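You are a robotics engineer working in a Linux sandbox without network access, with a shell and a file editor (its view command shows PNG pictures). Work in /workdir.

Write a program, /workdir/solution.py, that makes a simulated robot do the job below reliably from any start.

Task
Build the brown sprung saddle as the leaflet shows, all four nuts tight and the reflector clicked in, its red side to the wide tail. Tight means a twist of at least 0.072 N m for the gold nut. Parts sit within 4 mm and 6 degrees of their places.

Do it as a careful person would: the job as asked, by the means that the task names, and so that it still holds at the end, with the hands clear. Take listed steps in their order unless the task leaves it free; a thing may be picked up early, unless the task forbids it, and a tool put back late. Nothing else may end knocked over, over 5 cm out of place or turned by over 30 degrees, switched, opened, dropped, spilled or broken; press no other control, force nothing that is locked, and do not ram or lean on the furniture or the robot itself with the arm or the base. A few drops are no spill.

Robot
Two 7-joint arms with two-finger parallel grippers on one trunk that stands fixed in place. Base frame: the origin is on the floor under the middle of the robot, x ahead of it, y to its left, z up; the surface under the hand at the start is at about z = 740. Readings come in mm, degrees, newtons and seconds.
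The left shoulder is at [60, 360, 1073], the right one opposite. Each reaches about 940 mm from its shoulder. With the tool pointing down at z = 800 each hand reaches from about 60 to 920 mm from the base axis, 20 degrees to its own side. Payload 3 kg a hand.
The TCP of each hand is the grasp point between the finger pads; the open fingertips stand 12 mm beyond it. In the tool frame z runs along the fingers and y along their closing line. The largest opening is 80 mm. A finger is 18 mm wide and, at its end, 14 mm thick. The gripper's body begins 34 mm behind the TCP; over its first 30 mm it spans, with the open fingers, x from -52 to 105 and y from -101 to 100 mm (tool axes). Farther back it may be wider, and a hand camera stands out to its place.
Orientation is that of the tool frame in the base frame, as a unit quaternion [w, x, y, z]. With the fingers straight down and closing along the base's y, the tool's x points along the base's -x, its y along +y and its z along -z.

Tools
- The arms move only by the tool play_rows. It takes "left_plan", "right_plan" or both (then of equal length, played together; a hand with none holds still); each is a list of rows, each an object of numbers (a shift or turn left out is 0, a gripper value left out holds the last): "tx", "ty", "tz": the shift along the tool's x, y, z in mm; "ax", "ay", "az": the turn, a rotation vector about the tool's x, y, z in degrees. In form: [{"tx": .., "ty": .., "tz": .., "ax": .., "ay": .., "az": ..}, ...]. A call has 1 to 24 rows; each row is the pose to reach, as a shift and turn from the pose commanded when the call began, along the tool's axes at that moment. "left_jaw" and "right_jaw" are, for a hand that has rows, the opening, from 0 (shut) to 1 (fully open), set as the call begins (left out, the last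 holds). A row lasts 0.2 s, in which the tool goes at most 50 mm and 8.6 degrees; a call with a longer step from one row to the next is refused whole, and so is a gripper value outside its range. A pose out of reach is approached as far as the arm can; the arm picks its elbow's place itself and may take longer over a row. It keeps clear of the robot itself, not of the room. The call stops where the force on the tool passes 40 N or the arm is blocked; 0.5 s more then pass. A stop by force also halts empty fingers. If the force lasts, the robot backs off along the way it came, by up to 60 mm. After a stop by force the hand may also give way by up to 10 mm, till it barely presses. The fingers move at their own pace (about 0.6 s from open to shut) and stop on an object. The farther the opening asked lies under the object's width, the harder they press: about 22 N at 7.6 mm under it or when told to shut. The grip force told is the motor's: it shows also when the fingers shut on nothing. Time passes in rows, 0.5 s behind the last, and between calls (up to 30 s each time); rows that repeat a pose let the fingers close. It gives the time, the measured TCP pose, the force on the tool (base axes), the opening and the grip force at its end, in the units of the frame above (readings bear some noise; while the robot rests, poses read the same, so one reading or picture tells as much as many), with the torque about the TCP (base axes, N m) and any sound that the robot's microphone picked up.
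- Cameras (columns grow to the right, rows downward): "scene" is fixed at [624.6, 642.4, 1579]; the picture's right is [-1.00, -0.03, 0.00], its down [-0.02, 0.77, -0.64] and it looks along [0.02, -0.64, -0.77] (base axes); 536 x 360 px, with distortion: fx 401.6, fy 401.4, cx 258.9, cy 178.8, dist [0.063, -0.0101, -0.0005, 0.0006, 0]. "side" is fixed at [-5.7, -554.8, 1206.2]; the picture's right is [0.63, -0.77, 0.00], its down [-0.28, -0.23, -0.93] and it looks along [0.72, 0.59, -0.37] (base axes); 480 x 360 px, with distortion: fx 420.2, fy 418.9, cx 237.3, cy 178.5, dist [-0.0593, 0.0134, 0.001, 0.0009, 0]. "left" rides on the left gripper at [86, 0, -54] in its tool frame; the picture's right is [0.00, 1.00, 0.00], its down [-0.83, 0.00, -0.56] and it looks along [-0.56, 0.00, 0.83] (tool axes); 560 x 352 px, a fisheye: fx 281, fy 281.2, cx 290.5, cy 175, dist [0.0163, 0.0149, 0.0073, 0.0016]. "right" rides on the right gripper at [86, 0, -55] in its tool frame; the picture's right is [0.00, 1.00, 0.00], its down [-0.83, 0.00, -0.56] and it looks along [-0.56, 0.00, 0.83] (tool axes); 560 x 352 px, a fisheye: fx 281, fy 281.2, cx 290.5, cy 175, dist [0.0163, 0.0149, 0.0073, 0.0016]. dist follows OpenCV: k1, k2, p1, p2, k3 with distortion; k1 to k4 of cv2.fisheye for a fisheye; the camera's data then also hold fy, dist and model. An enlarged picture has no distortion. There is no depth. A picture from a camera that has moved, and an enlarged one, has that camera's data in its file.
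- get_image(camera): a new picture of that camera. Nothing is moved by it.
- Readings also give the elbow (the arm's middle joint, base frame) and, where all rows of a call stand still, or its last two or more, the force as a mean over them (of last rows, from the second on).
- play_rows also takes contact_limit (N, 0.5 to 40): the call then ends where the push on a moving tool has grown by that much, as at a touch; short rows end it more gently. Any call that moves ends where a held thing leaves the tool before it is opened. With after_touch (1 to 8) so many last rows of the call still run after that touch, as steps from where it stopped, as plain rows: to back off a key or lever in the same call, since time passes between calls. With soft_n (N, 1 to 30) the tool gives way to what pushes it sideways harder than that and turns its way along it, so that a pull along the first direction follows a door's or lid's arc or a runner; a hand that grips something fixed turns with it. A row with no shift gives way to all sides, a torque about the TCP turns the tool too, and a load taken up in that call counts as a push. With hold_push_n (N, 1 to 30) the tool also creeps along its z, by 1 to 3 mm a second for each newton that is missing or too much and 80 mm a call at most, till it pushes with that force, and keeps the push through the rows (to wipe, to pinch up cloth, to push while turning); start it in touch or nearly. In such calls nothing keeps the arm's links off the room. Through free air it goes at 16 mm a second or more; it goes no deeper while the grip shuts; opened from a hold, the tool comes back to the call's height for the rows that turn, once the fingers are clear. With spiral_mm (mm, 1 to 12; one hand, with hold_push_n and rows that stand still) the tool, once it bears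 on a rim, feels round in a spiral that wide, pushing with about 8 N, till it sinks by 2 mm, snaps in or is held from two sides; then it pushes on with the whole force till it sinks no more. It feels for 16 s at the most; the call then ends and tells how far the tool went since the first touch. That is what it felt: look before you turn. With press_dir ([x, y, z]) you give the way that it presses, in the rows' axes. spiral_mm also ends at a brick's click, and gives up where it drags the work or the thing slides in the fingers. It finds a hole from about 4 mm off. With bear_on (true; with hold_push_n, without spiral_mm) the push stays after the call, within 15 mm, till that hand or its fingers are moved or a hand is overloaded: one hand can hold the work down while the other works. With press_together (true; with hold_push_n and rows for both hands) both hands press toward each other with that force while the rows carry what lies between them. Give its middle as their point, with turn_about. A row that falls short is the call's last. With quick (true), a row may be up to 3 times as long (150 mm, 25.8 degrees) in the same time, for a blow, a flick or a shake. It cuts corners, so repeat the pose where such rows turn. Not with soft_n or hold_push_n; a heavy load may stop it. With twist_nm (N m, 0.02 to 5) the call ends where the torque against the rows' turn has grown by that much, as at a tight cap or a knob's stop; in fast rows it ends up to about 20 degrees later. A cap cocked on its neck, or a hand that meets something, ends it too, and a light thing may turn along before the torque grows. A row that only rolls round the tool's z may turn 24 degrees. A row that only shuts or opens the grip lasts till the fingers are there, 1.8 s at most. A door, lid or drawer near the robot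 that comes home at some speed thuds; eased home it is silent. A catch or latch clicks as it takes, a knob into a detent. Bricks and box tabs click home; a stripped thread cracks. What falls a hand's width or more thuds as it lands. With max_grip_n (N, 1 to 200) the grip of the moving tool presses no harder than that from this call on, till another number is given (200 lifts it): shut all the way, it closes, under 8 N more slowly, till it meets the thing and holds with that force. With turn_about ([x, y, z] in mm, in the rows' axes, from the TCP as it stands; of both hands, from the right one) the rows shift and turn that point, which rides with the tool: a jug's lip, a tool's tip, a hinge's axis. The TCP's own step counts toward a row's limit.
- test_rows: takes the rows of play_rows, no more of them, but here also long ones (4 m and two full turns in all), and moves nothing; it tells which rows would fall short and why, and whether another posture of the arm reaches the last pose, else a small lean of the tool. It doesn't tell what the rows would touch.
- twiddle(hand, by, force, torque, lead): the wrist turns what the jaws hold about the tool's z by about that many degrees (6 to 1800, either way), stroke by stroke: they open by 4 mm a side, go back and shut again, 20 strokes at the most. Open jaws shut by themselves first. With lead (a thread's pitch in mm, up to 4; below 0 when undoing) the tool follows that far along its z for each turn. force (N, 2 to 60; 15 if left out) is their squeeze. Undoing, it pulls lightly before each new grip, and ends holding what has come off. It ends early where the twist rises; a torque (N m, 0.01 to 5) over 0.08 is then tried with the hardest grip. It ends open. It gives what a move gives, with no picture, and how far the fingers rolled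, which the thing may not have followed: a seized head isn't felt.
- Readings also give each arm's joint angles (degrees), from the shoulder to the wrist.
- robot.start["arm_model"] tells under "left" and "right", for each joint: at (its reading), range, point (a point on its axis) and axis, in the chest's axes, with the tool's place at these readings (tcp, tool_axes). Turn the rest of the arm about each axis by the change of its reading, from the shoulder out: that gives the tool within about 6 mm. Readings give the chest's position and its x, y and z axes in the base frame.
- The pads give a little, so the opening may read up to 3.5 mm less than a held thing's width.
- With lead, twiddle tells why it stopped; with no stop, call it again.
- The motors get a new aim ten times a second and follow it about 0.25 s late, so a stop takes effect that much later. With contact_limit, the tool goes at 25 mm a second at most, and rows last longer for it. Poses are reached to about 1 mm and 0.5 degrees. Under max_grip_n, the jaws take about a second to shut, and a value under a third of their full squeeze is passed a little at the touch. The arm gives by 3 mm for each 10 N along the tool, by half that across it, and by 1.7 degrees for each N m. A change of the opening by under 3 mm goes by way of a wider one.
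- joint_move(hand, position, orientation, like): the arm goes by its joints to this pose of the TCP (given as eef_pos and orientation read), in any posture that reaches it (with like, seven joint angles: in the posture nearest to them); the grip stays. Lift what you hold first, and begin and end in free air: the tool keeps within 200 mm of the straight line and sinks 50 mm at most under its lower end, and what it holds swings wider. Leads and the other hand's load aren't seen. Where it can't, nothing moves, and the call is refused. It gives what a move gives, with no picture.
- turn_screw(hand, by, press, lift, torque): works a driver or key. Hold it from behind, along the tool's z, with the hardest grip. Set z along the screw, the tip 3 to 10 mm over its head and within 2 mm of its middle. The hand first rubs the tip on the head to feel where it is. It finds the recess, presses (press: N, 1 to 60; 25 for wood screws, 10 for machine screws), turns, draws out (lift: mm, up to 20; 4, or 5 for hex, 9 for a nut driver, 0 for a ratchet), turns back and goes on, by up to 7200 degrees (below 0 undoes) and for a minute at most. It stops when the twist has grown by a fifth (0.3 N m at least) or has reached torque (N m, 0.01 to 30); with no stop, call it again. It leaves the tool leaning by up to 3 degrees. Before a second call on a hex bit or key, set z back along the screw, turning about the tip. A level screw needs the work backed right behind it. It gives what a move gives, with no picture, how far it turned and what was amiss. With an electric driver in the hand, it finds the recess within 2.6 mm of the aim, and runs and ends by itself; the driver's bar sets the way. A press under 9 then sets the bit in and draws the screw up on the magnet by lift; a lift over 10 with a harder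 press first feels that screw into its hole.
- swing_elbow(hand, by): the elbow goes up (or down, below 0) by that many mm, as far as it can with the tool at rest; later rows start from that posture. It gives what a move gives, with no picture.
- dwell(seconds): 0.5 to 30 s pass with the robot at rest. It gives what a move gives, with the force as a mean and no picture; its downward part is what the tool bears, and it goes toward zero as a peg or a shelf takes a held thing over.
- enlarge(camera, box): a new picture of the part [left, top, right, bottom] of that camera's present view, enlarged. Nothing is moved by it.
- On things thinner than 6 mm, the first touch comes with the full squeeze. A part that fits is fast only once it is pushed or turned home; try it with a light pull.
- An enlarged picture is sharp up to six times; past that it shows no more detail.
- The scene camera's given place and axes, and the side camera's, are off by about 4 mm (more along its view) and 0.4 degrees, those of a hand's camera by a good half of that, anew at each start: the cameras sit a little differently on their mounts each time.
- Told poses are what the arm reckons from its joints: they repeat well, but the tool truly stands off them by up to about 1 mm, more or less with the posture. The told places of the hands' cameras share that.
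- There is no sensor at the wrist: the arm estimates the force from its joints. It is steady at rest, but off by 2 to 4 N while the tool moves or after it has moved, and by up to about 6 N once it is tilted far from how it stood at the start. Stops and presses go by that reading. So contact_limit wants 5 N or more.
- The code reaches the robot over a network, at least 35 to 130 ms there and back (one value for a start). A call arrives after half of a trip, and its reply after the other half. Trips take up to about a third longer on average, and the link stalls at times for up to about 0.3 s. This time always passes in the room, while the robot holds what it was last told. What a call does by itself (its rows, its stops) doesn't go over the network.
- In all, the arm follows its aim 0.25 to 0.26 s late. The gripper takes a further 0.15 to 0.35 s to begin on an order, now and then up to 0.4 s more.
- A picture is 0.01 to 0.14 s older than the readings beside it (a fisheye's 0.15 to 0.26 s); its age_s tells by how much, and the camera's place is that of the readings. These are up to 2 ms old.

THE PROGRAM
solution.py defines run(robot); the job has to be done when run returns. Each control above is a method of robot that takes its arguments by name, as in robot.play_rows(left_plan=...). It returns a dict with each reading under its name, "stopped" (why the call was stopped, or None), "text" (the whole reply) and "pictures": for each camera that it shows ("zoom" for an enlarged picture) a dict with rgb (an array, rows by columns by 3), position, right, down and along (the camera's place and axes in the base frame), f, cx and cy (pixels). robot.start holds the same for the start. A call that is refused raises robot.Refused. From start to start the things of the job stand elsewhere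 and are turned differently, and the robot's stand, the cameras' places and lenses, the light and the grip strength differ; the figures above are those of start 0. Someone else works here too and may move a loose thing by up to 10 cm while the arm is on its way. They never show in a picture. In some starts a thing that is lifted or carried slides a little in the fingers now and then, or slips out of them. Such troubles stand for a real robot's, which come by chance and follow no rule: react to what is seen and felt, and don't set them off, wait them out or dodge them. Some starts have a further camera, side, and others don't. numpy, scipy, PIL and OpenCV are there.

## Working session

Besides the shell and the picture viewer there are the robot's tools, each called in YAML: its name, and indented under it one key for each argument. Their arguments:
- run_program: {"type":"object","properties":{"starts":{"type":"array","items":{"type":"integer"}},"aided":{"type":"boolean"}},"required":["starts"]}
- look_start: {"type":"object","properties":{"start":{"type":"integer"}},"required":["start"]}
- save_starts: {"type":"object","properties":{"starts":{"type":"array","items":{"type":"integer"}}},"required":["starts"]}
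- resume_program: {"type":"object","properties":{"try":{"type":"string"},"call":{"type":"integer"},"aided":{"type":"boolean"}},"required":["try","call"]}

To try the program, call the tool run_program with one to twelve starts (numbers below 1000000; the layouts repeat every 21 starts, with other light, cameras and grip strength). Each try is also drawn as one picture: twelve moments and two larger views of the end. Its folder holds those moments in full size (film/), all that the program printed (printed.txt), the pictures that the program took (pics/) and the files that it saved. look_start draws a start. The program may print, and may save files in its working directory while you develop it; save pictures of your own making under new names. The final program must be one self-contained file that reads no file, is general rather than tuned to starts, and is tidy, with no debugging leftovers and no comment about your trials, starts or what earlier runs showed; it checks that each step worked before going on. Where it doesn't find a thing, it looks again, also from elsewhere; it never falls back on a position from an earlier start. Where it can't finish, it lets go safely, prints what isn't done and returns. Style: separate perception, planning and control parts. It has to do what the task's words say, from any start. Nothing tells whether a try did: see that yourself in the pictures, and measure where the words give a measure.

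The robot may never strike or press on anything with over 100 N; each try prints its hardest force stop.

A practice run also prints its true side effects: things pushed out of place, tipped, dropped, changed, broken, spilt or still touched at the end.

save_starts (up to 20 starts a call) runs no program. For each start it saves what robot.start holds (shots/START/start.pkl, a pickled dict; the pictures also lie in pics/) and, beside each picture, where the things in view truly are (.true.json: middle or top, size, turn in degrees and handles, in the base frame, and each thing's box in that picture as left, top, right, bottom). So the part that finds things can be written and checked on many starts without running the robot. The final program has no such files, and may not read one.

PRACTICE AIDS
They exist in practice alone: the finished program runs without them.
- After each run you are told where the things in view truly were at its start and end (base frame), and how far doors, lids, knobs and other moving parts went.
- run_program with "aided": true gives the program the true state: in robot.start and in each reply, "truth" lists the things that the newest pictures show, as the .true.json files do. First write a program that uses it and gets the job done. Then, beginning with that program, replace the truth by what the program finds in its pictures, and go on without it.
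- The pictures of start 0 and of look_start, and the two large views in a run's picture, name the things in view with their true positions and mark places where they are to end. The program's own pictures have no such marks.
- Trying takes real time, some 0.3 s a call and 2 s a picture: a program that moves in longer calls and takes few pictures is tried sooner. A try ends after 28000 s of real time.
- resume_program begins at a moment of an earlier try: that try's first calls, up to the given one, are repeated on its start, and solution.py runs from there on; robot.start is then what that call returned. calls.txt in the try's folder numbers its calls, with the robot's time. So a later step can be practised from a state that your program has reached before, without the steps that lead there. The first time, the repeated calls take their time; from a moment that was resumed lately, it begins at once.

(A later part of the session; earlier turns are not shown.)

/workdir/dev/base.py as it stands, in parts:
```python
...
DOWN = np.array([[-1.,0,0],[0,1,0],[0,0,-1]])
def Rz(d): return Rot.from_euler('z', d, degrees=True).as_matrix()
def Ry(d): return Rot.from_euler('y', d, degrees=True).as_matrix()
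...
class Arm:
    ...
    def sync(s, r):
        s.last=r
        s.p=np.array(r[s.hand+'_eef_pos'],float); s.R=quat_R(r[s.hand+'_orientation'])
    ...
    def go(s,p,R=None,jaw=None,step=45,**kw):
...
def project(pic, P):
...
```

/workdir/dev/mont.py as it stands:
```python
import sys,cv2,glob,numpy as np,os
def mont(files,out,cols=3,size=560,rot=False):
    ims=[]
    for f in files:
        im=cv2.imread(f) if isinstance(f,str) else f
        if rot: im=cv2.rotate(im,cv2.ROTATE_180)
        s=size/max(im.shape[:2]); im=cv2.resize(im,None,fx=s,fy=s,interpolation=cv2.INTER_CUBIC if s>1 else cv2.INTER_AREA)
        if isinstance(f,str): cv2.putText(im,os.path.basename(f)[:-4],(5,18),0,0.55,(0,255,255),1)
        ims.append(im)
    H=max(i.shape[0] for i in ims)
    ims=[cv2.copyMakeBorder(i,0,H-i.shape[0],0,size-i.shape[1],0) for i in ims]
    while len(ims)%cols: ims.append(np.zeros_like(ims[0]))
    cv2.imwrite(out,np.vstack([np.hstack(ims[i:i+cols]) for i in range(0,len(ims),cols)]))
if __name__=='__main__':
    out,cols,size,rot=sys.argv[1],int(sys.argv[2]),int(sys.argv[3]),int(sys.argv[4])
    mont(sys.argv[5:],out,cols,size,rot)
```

```bash
cd /workdir; cat >> dev/base.py <<'EOF'

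LOG=[]
def snap(robot,hand,tag,P=None,rad=None,box=None,cam=None):
    cam=cam or hand
    if P is None and box is None:
        r=robot.get_image(camera=cam); pic=r['pictures'][cam]
    else:
        if box is None:
            r=robot.get_image(camera=cam); pic=r['pictures'][cam]
            uv=project(pic,P)[0]; d=np.linalg.norm(np.array(P)-pic['position']); h=max(pic['f']*rad/d,10)
            H,W=pic['rgb'].shape[:2]
            box=[int(round(b)) for b in (max(0,uv[0]-h),max(0,uv[1]-h),min(W,uv[0]+h),min(H,uv[1]+h))]
        r=robot.enlarge(camera=cam,box=box); pic=r['pictures']['zoom']
    LOG.append(dict(tag=tag,hand=hand,pic=pic,r={k:v for k,v in r.items() if k!='pictures'},box=box))
    return pic
def dump(name='log.pkl'):
    pickle.dump(LOG,open(name,'wb'))
EOF
cat dev/base.py > solution.py; cat >> solution.py <<'EOF'

def run(robot):
    L=Arm(robot,'left'); Rr=Arm(robot,'right')
    print(robot.start['truth'])
    c=np.array([540,50,850.])
    Rr.go([450,-400,1100],DOWN)
    for yaw in [0,50,-50,-100,-150]:
        R=Rz(yaw)@DOWN
        r=L.go(c+[0,0,130]+Rz(yaw)@[-10,0,0],R); 
        r=robot.dwell(seconds=0.5); L.sync(r)
        snap(robot,'left',f'sad{yaw}',box=[170,50,410,290]); LOG[-1]['pose']=(L.p,L.R)
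        print({k:v for k,v in LOG[-1]['r'].items() if k not in('truth',)} if yaw==0 else '')
    L.go([560,50,1000],DOWN)
    for jaw in [1,0.5,0]:
        L.go(L.p,jaw=jaw); r=robot.dwell(seconds=1.0); L.sync(r); print(r['left_gripper_width'])
        snap(robot,'left',f'fing{jaw}',box=[140,200,440,352]); LOG[-1]['pose']=(L.p,L.R)
    L.go([560,160,1050],DOWN,jaw=1)
    # the right camera looks at the left gripper
    Rr.go([500,-250,1100],Rz(90)@DOWN)
    r=Rr.go([560,-130,1000],Rz(90)@Ry(-50)@DOWN); print(r['text'])
    for yaw in [0,-45,-90,-180]:
        L.go([560,160,1050],Rz(yaw)@DOWN); r=robot.dwell(seconds=0.5); L.sync(r)
        snap(robot,'right',f'grip{yaw}',P=[560,160,1130],rad=160); LOG[-1]['pose']=(L.p,L.R)
    dump()
EOF
```

```text
(no output)
```

run_program:
  starts: [5]
  aided: true

```text
start 5: the program ran to its end; ended at 48 s after 45 calls; force stops 0; side effects: none; picture: runs/004_start5/film.png
truly, at the start (base frame, mm): wide coil spring middle [522.0, 407.0, 775.0], turned 151.0 degrees; large spring cap middle [410.0, 386.0, 758.0], turned -55.0 degrees; wide coil spring middle [480.0, 209.0, 775.0], turned -21.0 degrees; large spring cap middle [500.0, 310.0, 764.0], turned -90.0 degrees; slim coil spring middle [493.0, -292.0, 775.0], turned 36.0 degrees; small spring cap middle [358.0, 95.0, 746.0], turned -160.0 degrees; slim coil spring middle [490.0, -100.0, 775.0], turned 163.0 degrees; small spring cap middle [618.0, -254.0, 758.0], turned 105.0 degrees; rail frame middle [615.0, 295.0, 770.0], turned -90.0 degrees; gold nut middle [550.0, -140.0, 768.0], turned -90.0 degrees; gold nut middle [550.0, -195.0, 768.0], turned -73.0 degrees; gold nut middle [602.0, -140.0, 768.0], turned -56.0 degrees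; gold nut middle [602.0, -195.0, 768.0], turned -39.0 degrees; tail reflector middle [410.0, -130.0, 772.0], turned 15.0 degrees; brown saddle middle [540.0, 50.0, 825.0], turned -90.0 degrees; saddle work board middle [540.0, 50.0, 777.0], turned -90.0 degrees
truly, at the end (base frame, mm): wide coil spring middle [522.0, 407.0, 775.0], turned 151.0 degrees; large spring cap middle [410.0, 386.0, 758.0], turned -55.0 degrees; wide coil spring middle [480.0, 209.0, 775.0], turned -21.0 degrees; large spring cap middle [500.0, 310.0, 764.0], turned -90.0 degrees; slim coil spring middle [493.0, -292.0, 775.0], turned 36.0 degrees; small spring cap middle [358.0, 95.0, 746.0], turned -160.0 degrees; slim coil spring middle [490.0, -100.0, 775.0], turned 163.0 degrees; small spring cap middle [618.0, -254.0, 758.0], turned 105.0 degrees; rail frame middle [615.0, 295.0, 770.0], turned -90.0 degrees; gold nut middle [550.0, -140.0, 768.0], turned -90.0 degrees; gold nut middle [550.0, -195.0, 768.0], turned -73.0 degrees; gold nut middle [602.0, -140.0, 768.0], turned -56.0 degrees; gold nut middle [602.0, -195.0, 768.0], turned -39.0 degrees; tail reflector middle [410.0, -130.0, 772.0], turned 15.0 degrees; brown saddle middle [540.0, 50.0, 825.0], turned -90.0 degrees; saddle work board middle [540.0, 50.0, 777.0], turned -90.0 degrees
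name': 'small spring cap', 'centre': [358.0, 95.0, 746.0], 'size': [34.0, 33.0, 12.0], 'yaw': -160.0, 'tilt': 0, 'foot_top_z': [740.0, 752.0]}, {'name': 'slim coil spring', 'centre': [490.0, -100.0, 775.0], 'size': [34.0, 34.0, 46.0], 'yaw': 163.0, 'tilt': 0, 'foot_top_z': [752.0, 798.0]}, {'name': 'small spring cap', 'centre': [618.0, -254.0, 758.0], 'size': [34.0, 33.0, 12.0], 'yaw': 105.0, 'tilt': 0, 'foot_top_z': [752.0, 764.0]}, {'name': 'rail frame', 'centre': [615.0, 295.0, 770.0], 'size': [133.0, 145.0, 22.0], 'yaw': -90.0, 'tilt': 0, 'foot_top_z': [759.0, 781.0]}, {'name': 'gold nut', 'centre': [550.0, -140.0, 768.0], 'size': [17.0, 17.0, 8.0], 'yaw': -90.0, 'tilt': 0, 'foot_top_z': [764.0, 772.0]}, {'name': 'gold nut', 'centre': [550.0, -195.0, 768.0], 'size': [17.0, 17.0, 8.0], 'yaw': -73.0, 'tilt': 0, 'foot_top_z': [764.0, 772.0]}, {'name': 'gold nut', 'centre': [602.0, -140.0, 768.0], 'size': [17.0, 17.0, 8.0], 'yaw': -56.0, 'tilt': 0, 'foot_top_z': [764.0, 772.0]}, {'name': 'gold nut', 'centre': [602.0, -195.0, 768.0], 'size': [17.0, 17.0, 8.0], 'yaw': -39.0, 'tilt': 0, 'foot_top_z': [764.0, 772.0]}, {'name': 'tail reflector', 'centre': [410.0, -130.0, 772.0], 'size': [56.0, 11.0, 40.0], 'yaw': 15.0, 'tilt': 0, 'foot_top_z': [752.0, 792.0]}, {'name': 'brown saddle', 'centre': [540.0, 50.0, 825.0], 'size': [229.0, 286.0, 145.0], 'yaw': -90.0, 'tilt': 0, 'foot_top_z': [752.0, 897.0]}, {'name': 'saddle work board', 'centre': [540.0, 50.0, 777.0], 'size': [720.0, 320.0, 74.0], 'yaw': -90.0, 'tilt': 0, 'foot_top_z': [740.0, 814.0]}]
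{'stopped': None, 'text': '2.05 times; it has an f, cx and cy of its own', '2.05 times; it has an f, cx and cy of its own': ''}




80.1
40.0
0.0
time: 36.4
left_eef_pos: [560.2, 160.5, 1050.3]
left_orientation: [0.0, 0.002, 1.0, 0.0]
left_contact_force: [0.6, -0.6, 1.0]
left_torque: [-0.02, -0.02, -0.01]
left_gripper_width: 79.8
left_grip_force: 0.1
left_joint angles: [12.0, -0.3, 9.7, 122.1, 0.0, 58.2, 21.5]
left_elbow: [134.9, 330.0, 1389.0]
right_eef_pos: [560.2, -129.9, 1000.1]
right_orientation: [-0.299, 0.642, -0.64, -0.299]
right_contact_force: [1.4, -2.2, 2.2]
right_torque: [-0.05, 0.13, 0.32]
right_gripper_width: 80.1
right_grip_force: 0.0
right_joint angles: [37.1, 5.1, -24.2, 130.1, 67.6, 56.3, -123.0]
right_elbow: [161.9, -325.0, 1381.1]
right joints allow a turn about the tool's z of: [240.0, -80.0]
chest position: [-0.1, 0.1, 1073.0]
chest axes: [[1.0, 0.0, 0.0002], [0.0, 1.0, 0.0], [-0.0002, 0.0, 1.0]]
```

```bash
cd /workdir; ls runs/004_start5; F=(runs/004_start5/pics/*zoom.png); python3 dev/mont.py view/a.png 2 800 0 ${F[@]:8:4}; python3 dev/mont.py view/b.png 3 500 0 ${F[@]:0:8}
```

```text
calls.txt
film
film.png
log.pkl
pics
printed.txt
solution.py
```

View /workdir/view/a.png

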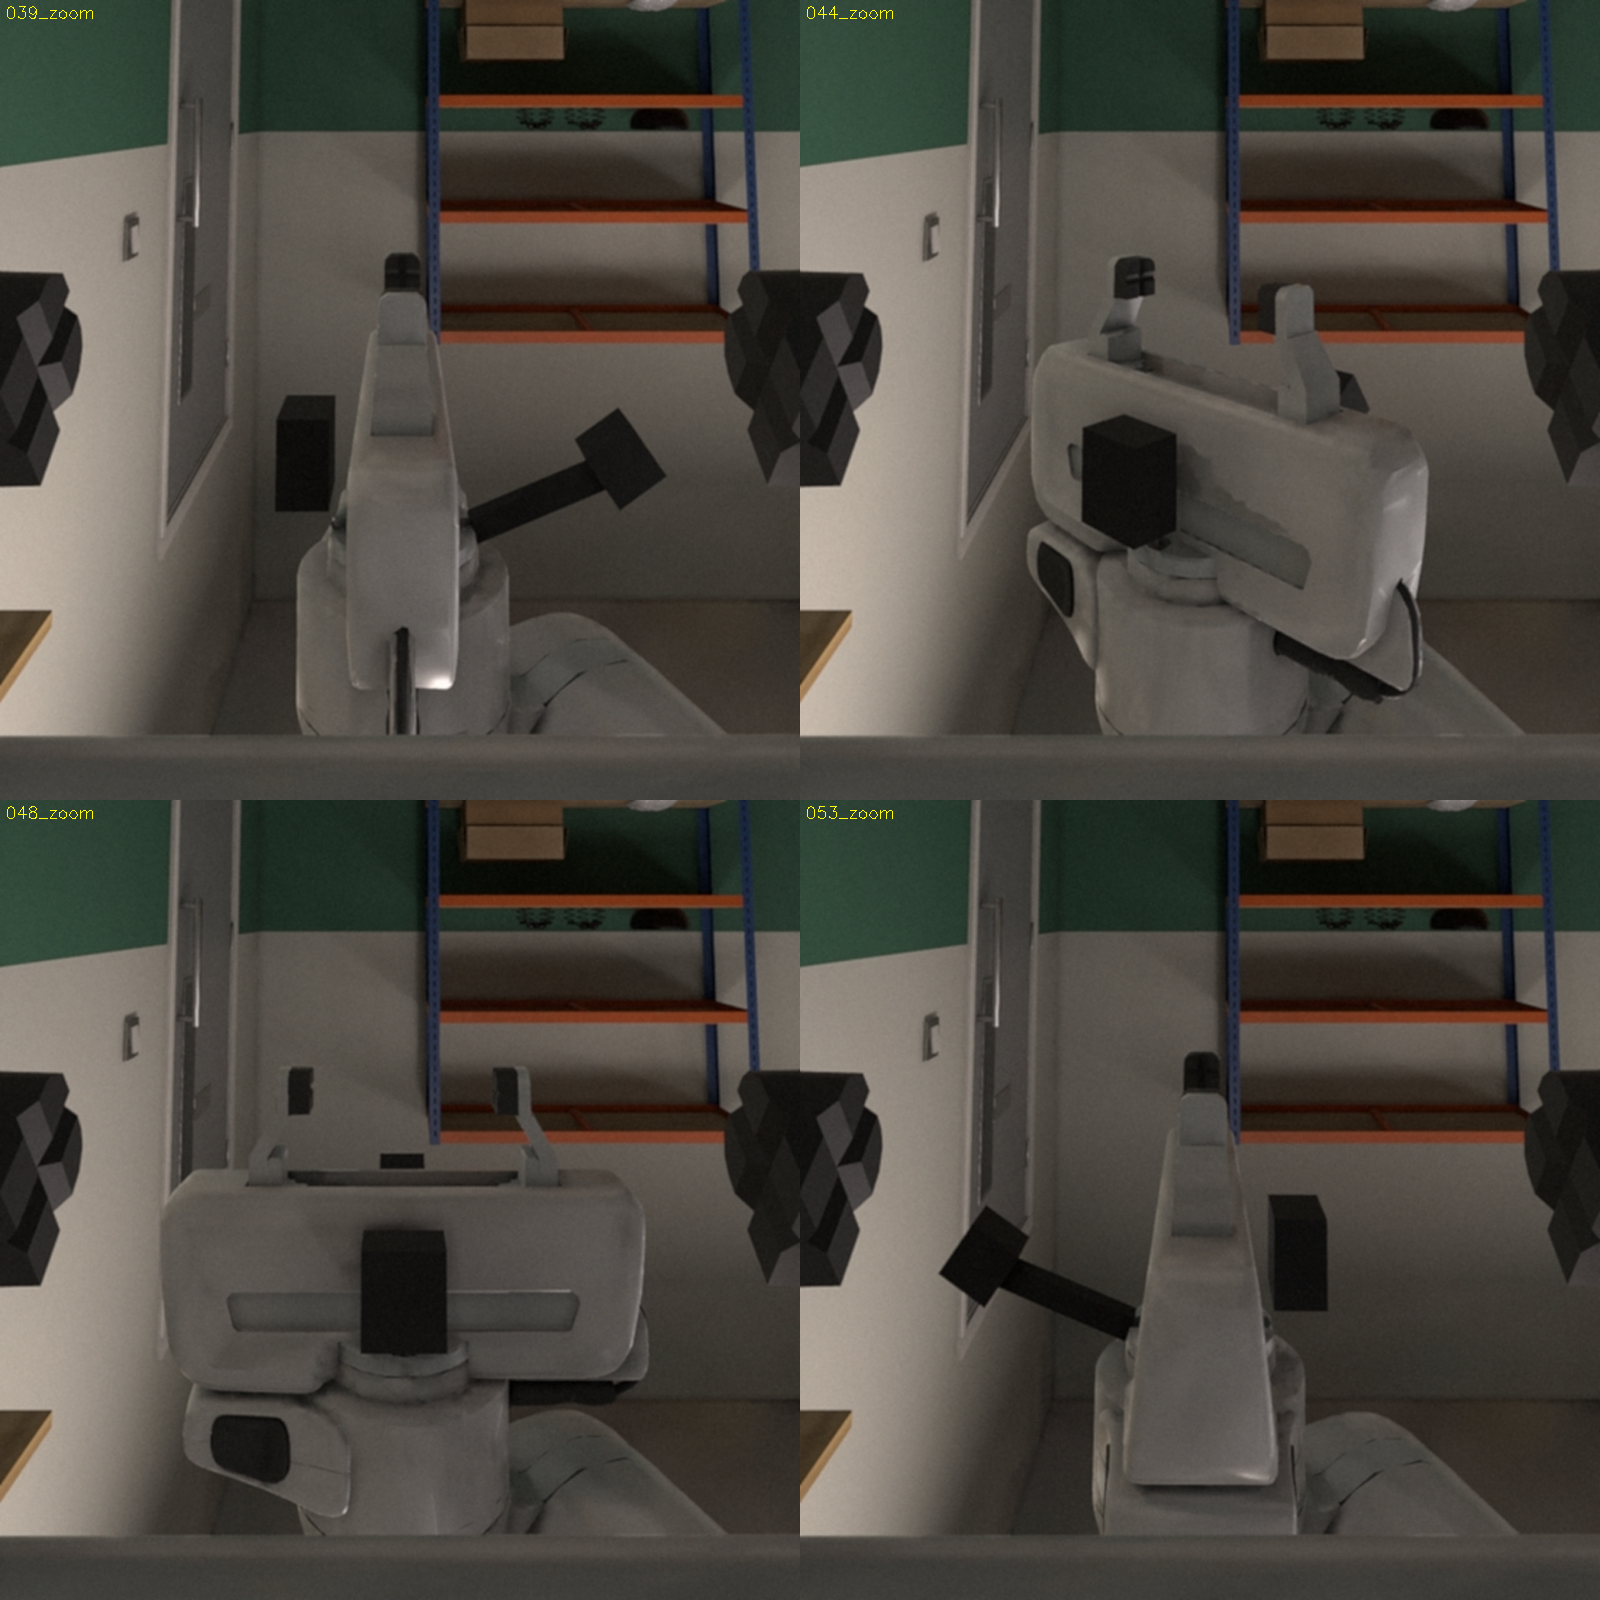

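View /workdir/view/b.png

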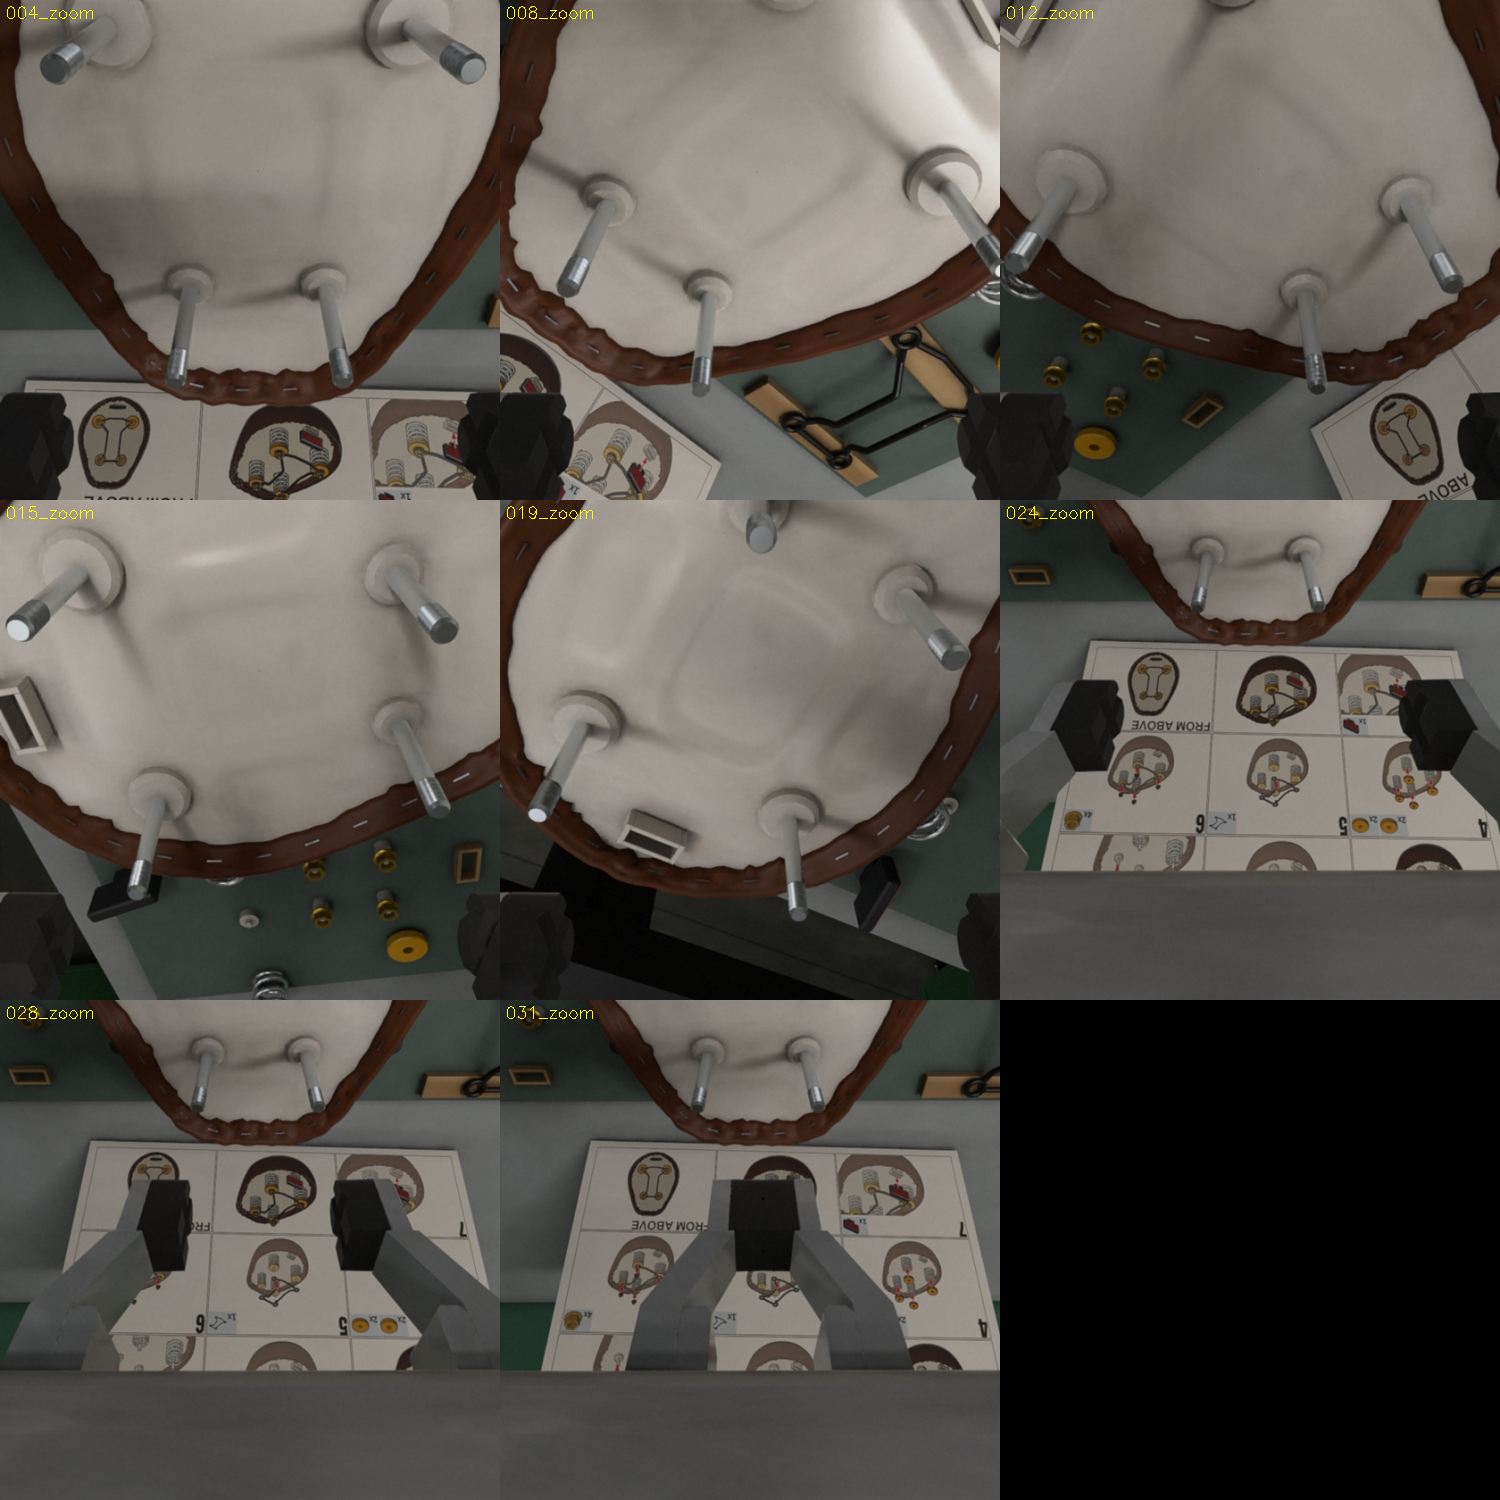

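```bash
cd /workdir; cat > dev/tri1.py <<'EOF'
import sys; sys.path.insert(0,'dev')
from base import *
from scipy.optimize import least_squares
np.set_printoptions(precision=2,suppress=True,linewidth=160)
LOG=pickle.load(open('runs/004_start5/log.pkl','rb'))
for l in LOG[:8]:
    p,R=l['pose']; pic=l['pic']; print(l['tag'],R.T@(pic['position']-p),R.T@pic['along'],pic['f'],pic['cx'],pic['cy'],pic['rgb'].shape)
obs={'RR':{0:(56,69),2:(16,265),3:(139,390),4:(298,413)},'RL':{0:(473,69),3:(17,130),4:(37,315)},
'NR':{0:(176,380),1:(68,290),2:(316,388),3:(441,310),4:(455,157)},'NL':{0:(343,381),1:(201,390),2:(453,285),3:(446,129),4:(261,39)},
'bNR':{0:(189,286),1:(107,203),2:(304,293),3:(399,222),4:(403,97)},'bNL':{0:(324,286),1:(209,292),2:(408,202),3:(396,80)},
'bRR':{0:(115,32),2:(72,181),3:(158,299),4:(290,319)},'bRL':{0:(403,32),1:(441,183),3:(80,70),4:(87,223)}}
names=list(obs)
def cam(pic,x):
    B=np.c_[pic['right'],pic['down'],pic['along']]
    B2=B@Rot.from_rotvec(x[3:6],degrees=True).as_matrix()
    q=dict(pic); q['position']=pic['position']+B@x[:3]; q['right'],q['down'],q['along']=B2.T; return q
def res(x):
    o=[]
    for i,n in enumerate(names):
        for k,uv in obs[n].items():
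            o+=list(project(cam(LOG[k]['pic'],x),x[6+3*i:9+3*i])[0]-(np.array(uv)+.5)*560/500+.5)
    return np.r_[o,x[:3]/2,x[3:6]/.2]
x0=np.r_[np.zeros(6),np.tile([540,50,880],len(names))]
s=least_squares(res,x0); print(s.x[:6],np.sqrt(np.mean(s.fun**2)))
for i,n in enumerate(names): print(n,s.x[6+3*i:9+3*i]-[540,50,0])
EOF
python3 dev/tri1.py
```

```text
sad0 [ 85.5  -0.2 -54. ] [-0.56 -0.    0.83] 577.1 281.1 292.8 (560, 560, 3)
sad50 [ 85.83  -0.4  -54.36] [-0.56  0.    0.83] 577.1 281.1 292.8 (560, 560, 3)
sad-50 [ 85.33  -0.11 -54.27] [-0.56 -0.    0.83] 577.1 281.1 292.8 (560, 560, 3)
sad-100 [ 85.65   0.34 -54.16] [-0.56 -0.    0.83] 577.1 281.1 292.8 (560, 560, 3)
sad-150 [ 85.93   0.66 -54.15] [-0.56 -0.    0.83] 577.1 281.1 292.8 (560, 560, 3)
fing1 [ 85.31  -0.47 -54.53] [-0.56  0.    0.83] 412.6 280.9 96.2 (560, 560, 3)
fing0.5 [ 85.31  -0.47 -54.43] [-0.56  0.    0.83] 412.6 280.9 96.2 (560, 560, 3)
fing0 [ 85.31  -0.47 -54.43] [-0.56  0.    0.83] 412.6 280.9 96.2 (560, 560, 3)
[-3.21  0.09 -0.4   0.05  0.05  0.12] 1.6110349586289232
RR [-60.57 -55.84 890.67]
RL [-61.02  56.25 892.11]
NR [ 59.61 -33.48 890.94]
NL [ 59.45  33.84 890.9 ]
bNR [ 59.41 -34.03 828.03]
bNL [ 59.34  32.66 828.57]
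bRR [-59.81 -53.22 832.23]
bRL [-59.71  55.27 826.55]
```

```bash
cd /workdir; cat >> dev/base.py <<'EOF'

np.set_printoptions(precision=1,suppress=True,linewidth=160)
def say(tag,r,hand):
    extra=[l for l in r['text'].split('\n') if not l.startswith(('left_','right_','chest','time','left joints','right joints'))]
    print(tag,'t',r.get('time'),r.get(hand+'_eef_pos'),'F',r.get(hand+'_contact_force'),'T',r.get(hand+'_torque'),'w',r.get(hand+'_gripper_width'),'g',r.get(hand+'_grip_force'),r['stopped'],extra)
def truth(robot,name=None,cam='scene'):
    r=robot.get_image(camera=cam)
    T=[t for t in r['truth'] if name is None or name in t['name']]
    for t in T: print('   ',t['name'],t['centre'],t['yaw'],t['tilt'],t['foot_top_z'],{k:v for k,v in t.items() if k not in('name','centre','yaw','tilt','foot_top_z','size')} or '')
    return T
def jaw(A,v,n=5,**kw):
    r=A.robot.play_rows(**{A.hand+'_plan':[{}]*n,A.hand+'_jaw':v},**kw); A.last=r; return r
def goc(A,p,R=None,**kw):
    """go, keeping the commanded pose as the reference"""
    R=A.R if R is None else R
    r=A.go(p,R,**kw)
    return r
EOF
cat dev/base.py > solution.py; cat >> solution.py <<'EOF'

def run(robot):
    L=Arm(robot,'left'); Rr=Arm(robot,'right')
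    c=np.array([540,50,0.])
    RL,RR,NL,NR=c+[-60,55,0],c+[-60,-55,0],c+[60,33,0],c+[60,-33,0]
    Z=lambda p,z:np.array([p[0],p[1],z],float)
    def pp(A,src,zg,dst,tag,zlow,ztop=960,pic=False):
        h=A.hand
        A.go(Z(A.p,max(A.p[2],ztop)),DOWN)
        A.go(Z(src,ztop),DOWN,jaw=1); A.go(Z(src,zg+30),DOWN); say('down',A.go(Z(src,zg),DOWN,step=15),h)
        say('grip',jaw(A,0),h)
        A.go(Z(src,ztop),DOWN); 
        A.go(Z(dst,ztop),DOWN); say('over',A.go(Z(dst,ztop),DOWN),h)
        truth(robot,tag,h)
        if pic: snap(robot,h,tag,box=[200,170,380,350])
        r=A.go(Z(dst,zlow),DOWN,step=5,contact_limit=8); say('touch',r,h)
        if pic: snap(robot,h,tag,box=[200,170,380,350])
        say('open',jaw(A,0.8),h)
        A.go(Z(A.p,ztop),DOWN)
        truth(robot,tag,h)
    Rr.go([450,-400,1100],DOWN)
    pp(L,[480,209],795,RL,'wide',855,pic=True)
    pp(L,[522,407],795,RR,'wide',855)
    L.go([450,400,1100],DOWN)
    pp(Rr,[490,-100],795,NL,'slim',855,pic=True)
    pp(Rr,[493,-292],795,NR,'slim',855)
    pp(Rr,[618,-254],765,NR,'small',860,ztop=940,pic=True)
    Rr.go([450,-400,1100],DOWN)
    pp(L,[358,95],753,NL,'small',860,ztop=940)
    pp(L,[410,386],765,RR,'large',860,ztop=940,pic=True)
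    pp(L,[500,310],768,RL,'large',860,ztop=940)
    L.go([500,50,960],DOWN); snap(robot,'left','all',box=[150,50,430,330])
    dump()
EOF
```

```text
(no output)
```

run_program:
  starts: [5]
  aided: true

```text
start 5: the program ran to its end; ended at 152 s after 117 calls; force stops 6, the hardest at 66 N; side effects: none; picture: runs/005_start5/film.png
truly, at the start (base frame, mm): wide coil spring middle [522.0, 407.0, 775.0], turned 151.0 degrees; large spring cap middle [410.0, 386.0, 758.0], turned -55.0 degrees; wide coil spring middle [480.0, 209.0, 775.0], turned -21.0 degrees; large spring cap middle [500.0, 310.0, 764.0], turned -90.0 degrees; slim coil spring middle [493.0, -292.0, 775.0], turned 36.0 degrees; small spring cap middle [358.0, 95.0, 746.0], turned -160.0 degrees; slim coil spring middle [490.0, -100.0, 775.0], turned 163.0 degrees; small spring cap middle [618.0, -254.0, 758.0], turned 105.0 degrees; rail frame middle [615.0, 295.0, 770.0], turned -90.0 degrees; gold nut middle [550.0, -140.0, 768.0], turned -90.0 degrees; gold nut middle [550.0, -195.0, 768.0], turned -73.0 degrees; gold nut middle [602.0, -140.0, 768.0], turned -56.0 degrees; gold nut middle [602.0, -195.0, 768.0], turned -39.0 degrees; tail reflector middle [410.0, -130.0, 772.0], turned 15.0 degrees; brown saddle middle [540.0, 50.0, 825.0], turned -90.0 degrees; saddle work board middle [540.0, 50.0, 777.0], turned -90.0 degrees
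truly, at the end (base frame, mm): wide coil spring middle [478.0, -4.0, 853.0], turned 149.0 degrees; large spring cap middle [478.0, -5.0, 877.0], turned -56.0 degrees; wide coil spring middle [480.0, 209.0, 775.0], turned -21.0 degrees; large spring cap middle [479.0, 105.0, 844.0], turned -95.0 degrees; slim coil spring middle [595.0, 16.0, 853.0], turned 36.0 degrees; small spring cap middle [358.0, 95.0, 746.0], turned -160.0 degrees; slim coil spring middle [490.0, -100.0, 775.0], turned 163.0 degrees; small spring cap middle [631.0, 40.0, 836.0], turned 114.0 degrees; rail frame middle [615.0, 295.0, 770.0], turned -90.0 degrees; gold nut middle [550.0, -140.0, 768.0], turned -90.0 degrees; gold nut middle [550.0, -195.0, 768.0], turned -73.0 degrees; gold nut middle [602.0, -140.0, 768.0], turned -56.0 degrees; gold nut middle [601.0, -195.0, 768.0], turned -40.0 degrees; tail reflector middle [410.0, -130.0, 772.0], turned 15.0 degrees; brown saddle middle [539.0, 50.0, 825.0], turned -91.0 degrees; saddle work board middle [540.0, 50.0, 777.0], turned -90.0 degrees
] F [-0.9, -1.2, 0.2] T [0.26, 0.01, -0.08] w 79.5 g 0.1 None ['stops so far: 6, the hardest at 66 N']
grip t 124.8 [410.0, 386.2, 764.5] F [-1.5, -0.8, 0.4] T [0.18, -0.02, -0.07] w 41.7 g 36.6 None ['stops so far: 6, the hardest at 66 N']
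over t 129.4 [480.5, -4.9, 939.7] F [0.8, 0.3, 1.3] T [-0.07, 0.06, -0.13] w 41.7 g 36.8 None ['stops so far: 6, the hardest at 66 N']
    large spring cap [481.0, -5.0, 934.0] -56.0 0 [928.0, 940.0] 
    large spring cap [500.0, 310.0, 764.0] -90.0 0 [758.0, 770.0] 
touch t 131.7 [479.6, -5.1, 908.6] F [-0.2, 0.5, 0.5] T [-0.08, -0.27, -0.12] w 41.7 g 36.5 stopped in row 8 (left hand): the force on the tool changed by as much as was asked; the commanded pose now lies on the row's line, as far along as the tool got ['stops so far: 6, the hardest at 66 N', "stopped in row 8 (left hand): the force on the tool changed by as much as was asked; the commanded pose now lies on the row's line, as far along as the tool got"]
open t 133.7 [480.5, -4.9, 908.5] F [-0.6, 0.1, 0.9] T [-0.07, -0.34, -0.13] w 63.6 g 0.1 None ['stops so far: 6, the hardest at 66 N']
    large spring cap [478.0, -5.0, 877.0] -56.0 0 [871.0, 883.0] 
    large spring cap [500.0, 310.0, 764.0] -90.0 0 [758.0, 770.0] 
down t 139.9 [499.9, 309.4, 767.6] F [1.4, -0.3, 0.3] T [0.15, 0.11, -0.07] w 79.5 g 0.0 None ['stops so far: 6, the hardest at 66 N']
grip t 142.2 [500.0, 309.6, 767.6] F [1.3, -0.6, 0.0] T [0.15, 0.09, -0.1] w 41.7 g 37.4 None ['stops so far: 6, the hardest at 66 N']
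over t 145.8 [480.0, 105.5, 939.9] F [0.7, -1.8, -0.1] T [0.28, 0.04, 0.02] w 41.7 g 36.8 None ['stops so far: 6, the hardest at 66 N']
    large spring cap [478.0, -5.0, 877.0] -56.0 0 [871.0, 883.0] 
    large spring cap [480.0, 105.0, 937.0] -89.0 0 [930.0, 943.0] 
touch t 148.2 [480.4, 104.7, 905.5] F [-1.1, 0.4, 1.1] T [-0.01, -0.1, 0.14] w 41.7 g 37.2 stopped in row 9 (left hand): the force on the tool changed by as much as was asked; the commanded pose now lies on the row's line, as far along as the tool got ['stops so far: 6, the hardest at 66 N', "stopped in row 9 (left hand): the force on the tool changed by as much as was asked; the commanded pose now lies on the row's line, as far along as the tool got"]
open t 150.2 [480.4, 104.7, 905.5] F [-1.0, 0.6, 0.8] T [-0.01, -0.1, 0.15] w 63.6 g 0.1 None ['stops so far: 6, the hardest at 66 N']
    large spring cap [478.0, -5.0, 877.0] -56.0 0 [871.0, 883.0] 
    large spring cap [479.0, 105.0, 844.0] -95.0 0 [838.0, 850.0]
```

```bash
cd /workdir; cut -c1-210 runs/005_start5/printed.txt | head -70
```

```text
down t 6.0 [481.1, 210.9, 850.3] F [0.3, 0.8, 1.7] T [-0.04, 0.0, -0.08] w 79.8 g 0.1 stopped in row 3 (left hand): the force on the tool passed its limit at 40 N (the readings are from after the stop); the com
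grip t 8.1 [481.4, 210.6, 849.2] F [1.0, -0.5, -0.2] T [0.05, 0.07, -0.12] w 0.0 g 29.9 None ['stops so far: 2, the hardest at 40 N']
over t 11.5 [480.4, 104.7, 959.6] F [1.0, -0.7, 1.8] T [0.03, 0.06, -0.1] w 0.0 g 29.5 None ['stops so far: 2, the hardest at 40 N']
    wide coil spring [522.0, 407.0, 775.0] 151.0 0 [752.0, 798.0] 
    wide coil spring [480.0, 209.0, 775.0] -21.0 0 [752.0, 798.0] 
touch t 14.7 [480.5, 104.8, 909.5] F [-0.4, -1.2, 1.4] T [0.33, -0.15, -0.09] w 0.0 g 29.4 stopped in row 12 (left hand): the force on the tool changed by as much as was asked; the commanded pose now lies on th
open t 16.9 [480.3, 105.2, 909.2] F [-0.1, -1.4, 1.5] T [0.34, -0.05, -0.13] w 64.1 g 0.1 None ['stops so far: 2, the hardest at 40 N']
    wide coil spring [522.0, 407.0, 775.0] 151.0 0 [752.0, 798.0] 
    wide coil spring [480.0, 209.0, 775.0] -21.0 0 [752.0, 798.0] 
down t 24.1 [522.2, 407.2, 794.8] F [-0.2, 1.7, 2.7] T [-0.16, -0.14, -0.17] w 80.1 g 0.0 None ['stops so far: 2, the hardest at 40 N']
grip t 26.2 [522.1, 407.2, 794.7] F [-0.6, 1.8, 2.2] T [-0.16, -0.13, -0.25] w 42.0 g 37.6 None ['stops so far: 2, the hardest at 40 N']
over t 31.1 [480.5, -4.8, 960.5] F [-1.4, -0.6, 0.1] T [0.24, -0.33, -0.11] w 42.0 g 37.9 None ['stops so far: 2, the hardest at 40 N']
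    wide coil spring [480.0, -5.0, 941.0] 150.0 0 [917.0, 964.0] 
    wide coil spring [480.0, 209.0, 775.0] -21.0 0 [752.0, 798.0] 
touch t 35.7 [480.3, -5.2, 872.8] F [-0.4, 0.1, 0.9] T [-0.1, -0.06, 0.0] w 42.0 g 38.1 stopped in row 20 (left hand): the force on the tool changed by as much as was asked; the commanded pose now lies on the r
open t 37.7 [480.3, -5.2, 872.8] F [-0.1, 0.0, 0.9] T [-0.11, -0.06, -0.02] w 64.1 g 0.1 None ['stops so far: 2, the hardest at 40 N']
    wide coil spring [480.0, -5.0, 853.0] 150.0 0 [830.0, 876.0] 
    wide coil spring [480.0, 209.0, 775.0] -21.0 0 [752.0, 798.0] 
down t 46.7 [498.1, -101.7, 850.6] F [1.8, 0.8, 3.3] T [0.21, 0.23, 0.14] w 80.1 g 0.2 stopped in row 4 (right hand): the force on the tool passed its limit at 40 N (the readings are from after the stop); the c
grip t 49.2 [497.5, -102.4, 849.8] F [1.2, 0.6, 0.3] T [0.06, 0.1, 0.1] w 0.0 g 28.2 None ['stops so far: 4, the hardest at 66 N']
over t 52.8 [600.4, 83.2, 959.8] F [1.0, 1.2, 0.6] T [-0.2, 0.1, -0.06] w 0.0 g 28.3 None ['stops so far: 4, the hardest at 66 N']
    slim coil spring [493.0, -292.0, 775.0] 36.0 0 [752.0, 798.0] 
    slim coil spring [490.0, -100.0, 775.0] 163.0 0 [752.0, 798.0] 
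touch t 55.9 [601.5, 83.4, 909.5] F [1.4, -0.4, 2.0] T [0.05, 0.1, 0.09] w 0.0 g 27.7 stopped in row 12 (right hand): the force on the tool changed by as much as was asked; the commanded pose now lies on the ro
open t 58.1 [600.9, 82.7, 909.4] F [0.2, 0.0, 0.8] T [-0.04, 0.04, 0.13] w 64.1 g 0.1 None ['stops so far: 4, the hardest at 66 N']
    slim coil spring [493.0, -292.0, 775.0] 36.0 0 [752.0, 798.0] 
    slim coil spring [490.0, -100.0, 775.0] 163.0 0 [752.0, 798.0] 
down t 64.4 [493.8, -292.2, 795.0] F [0.9, -0.9, 2.0] T [0.12, 0.13, 0.18] w 80.1 g 0.1 None ['stops so far: 4, the hardest at 66 N']
grip t 66.8 [493.7, -292.2, 793.9] F [-0.1, -0.4, 1.8] T [0.11, 0.05, 0.04] w 33.3 g 37.6 None ['stops so far: 4, the hardest at 66 N']
over t 71.0 [599.6, 17.1, 959.3] F [1.1, 0.4, 0.6] T [-0.01, 0.07, 0.09] w 33.3 g 38.2 None ['stops so far: 4, the hardest at 66 N']
    slim coil spring [599.0, 17.0, 941.0] 36.0 1 [917.0, 964.0] 
    slim coil spring [490.0, -100.0, 775.0] 163.0 0 [752.0, 798.0] 
touch t 75.5 [600.1, 16.3, 871.7] F [-0.2, 0.5, 3.1] T [0.07, 0.12, 0.01] w 33.3 g 38.6 stopped in row 20 (right hand): the force on the tool changed by as much as was asked; the commanded pose now lies on the 
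open t 77.5 [600.0, 16.2, 871.2] F [0.4, 0.6, 0.9] T [-0.04, -0.02, 0.1] w 64.4 g 0.0 None ['stops so far: 4, the hardest at 66 N']
    slim coil spring [596.0, 17.0, 853.0] 37.0 0 [830.0, 876.0] 
    slim coil spring [490.0, -100.0, 775.0] 163.0 0 [752.0, 798.0] 
down t 83.9 [617.6, -254.2, 764.6] F [0.8, 0.4, 1.1] T [0.04, 0.09, 0.09] w 80.1 g 0.1 None ['stops so far: 4, the hardest at 66 N']
grip t 86.2 [617.6, -253.9, 765.0] F [1.2, -0.7, 1.3] T [0.24, 0.17, 0.07] w 31.9 g 38.4 None ['stops so far: 4, the hardest at 66 N']
over t 90.2 [599.9, 17.6, 939.8] F [0.6, -0.5, 1.0] T [0.05, 0.0, 0.12] w 31.9 g 38.1 None ['stops so far: 4, the hardest at 66 N']
    small spring cap [358.0, 95.0, 746.0] -160.0 0 [740.0, 752.0] 
    small spring cap [600.0, 18.0, 934.0] 105.0 0 [927.0, 940.0] 
touch t 92.6 [600.4, 17.6, 909.7] F [-0.3, 0.6, 3.7] T [0.01, -0.02, 0.03] w 31.9 g 38.2 stopped in row 8 (right hand): the force on the tool changed by as much as was asked; the commanded pose now lies on the 
open t 94.6 [600.4, 17.6, 909.7] F [0.0, 0.5, 1.6] T [-0.05, -0.03, 0.01] w 64.1 g 0.1 None ['stops so far: 4, the hardest at 66 N']
    small spring cap [358.0, 95.0, 746.0] -160.0 0 [740.0, 752.0] 
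    small spring cap [642.0, 38.0, 836.0] 114.0 180 [830.0, 842.0] 
down t 103.9 [359.7, 93.1, 792.8] F [0.9, -0.1, -1.0] T [-0.08, 0.15, -0.08] w 80.1 g 0.1 stopped in row 3 (left hand): the force on the tool passed its limit at 52 N (the readings are from after the stop); the
grip t 106.4 [359.4, 93.5, 792.6] F [-0.6, 1.6, 1.0] T [-0.26, -0.17, -0.12] w 0.0 g 30.1 None ['stops so far: 6, the hardest at 66 N']
over t 110.2 [599.8, 82.9, 940.2] F [-0.3, 0.3, 0.5] T [-0.08, -0.13, -0.23] w 0.0 g 29.6 None ['stops so far: 6, the hardest at 66 N']
    small spring cap [358.0, 95.0, 746.0] -160.0 0 [740.0, 752.0] 
    small spring cap [631.0, 39.0, 836.0] 114.0 180 [830.0, 842.0] 
touch t 112.7 [600.0, 82.8, 909.7] F [0.2, 0.8, 0.6] T [-0.11, 0.03, -0.18] w 0.0 g 29.4 stopped in row 9 (left hand): the force on the tool changed by as much as was asked; the commanded pose now lies on the r
open t 114.6 [599.7, 83.2, 909.0] F [0.0, 0.2, 0.7] T [-0.07, -0.03, -0.15] w 63.6 g 0.0 None ['stops so far: 6, the hardest at 66 N']
    small spring cap [358.0, 95.0, 746.0] -160.0 0 [740.0, 752.0] 
    small spring cap [631.0, 40.0, 836.0] 114.0 180 [830.0, 842.0] 
down t 122.2 [410.0, 385.8, 764.8] F [-0.9, -1.2, 0.2] T [0.26, 0.01, -0.08] w 79.5 g 0.1 None ['stops so far: 6, the hardest at 66 N']
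grip t 124.8 [410.0, 386.2, 764.5] F [-1.5, -0.8, 0.4] T [0.18, -0.02, -0.07] w 41.7 g 36.6 None ['stops so far: 6, the hardest at 66 N']
over t 129.4 [480.5, -4.9, 939.7] F [0.8, 0.3, 1.3] T [-0.07, 0.06, -0.13] w 41.7 g 36.8 None ['stops so far: 6, the hardest at 66 N']
    large spring cap [481.0, -5.0, 934.0] -56.0 0 [928.0, 940.0] 
    large spring cap [500.0, 310.0, 764.0] -90.0 0 [758.0, 770.0] 
touch t 131.7 [479.6, -5.1, 908.6] F [-0.2, 0.5, 0.5] T [-0.08, -0.27, -0.12] w 41.7 g 36.5 stopped in row 8 (left hand): the force on the tool changed by as much as was asked; the commanded pose now lies on th
open t 133.7 [480.5, -4.9, 908.5] F [-0.6, 0.1, 0.9] T [-0.07, -0.34, -0.13] w 63.6 g 0.1 None ['stops so far: 6, the hardest at 66 N']
    large spring cap [478.0, -5.0, 877.0] -56.0 0 [871.0, 883.0] 
    large spring cap [500.0, 310.0, 764.0] -90.0 0 [758.0, 770.0] 
down t 139.9 [499.9, 309.4, 767.6] F [1.4, -0.3, 0.3] T [0.15, 0.11, -0.07] w 79.5 g 0.0 None ['stops so far: 6, the hardest at 66 N']
grip t 142.2 [500.0, 309.6, 767.6] F [1.3, -0.6, 0.0] T [0.15, 0.09, -0.1] w 41.7 g 37.4 None ['stops so far: 6, the hardest at 66 N']
over t 145.8 [480.0, 105.5, 939.9] F [0.7, -1.8, -0.1] T [0.28, 0.04, 0.02] w 41.7 g 36.8 None ['stops so far: 6, the hardest at 66 N']
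    large spring cap [478.0, -5.0, 877.0] -56.0 0 [871.0, 883.0] 
    large spring cap [480.0, 105.0, 937.0] -89.0 0 [930.0, 943.0] 
touch t 148.2 [480.4, 104.7, 905.5] F [-1.1, 0.4, 1.1] T [-0.01, -0.1, 0.14] w 41.7 g 37.2 stopped in row 9 (left hand): the force on the tool changed by as much as was asked; the commanded pose now lies on the
open t 150.2 [480.4, 104.7, 905.5] F [-1.0, 0.6, 0.8] T [-0.01, -0.1, 0.15] w 63.6 g 0.1 None ['stops so far: 6, the hardest at 66 N']
```

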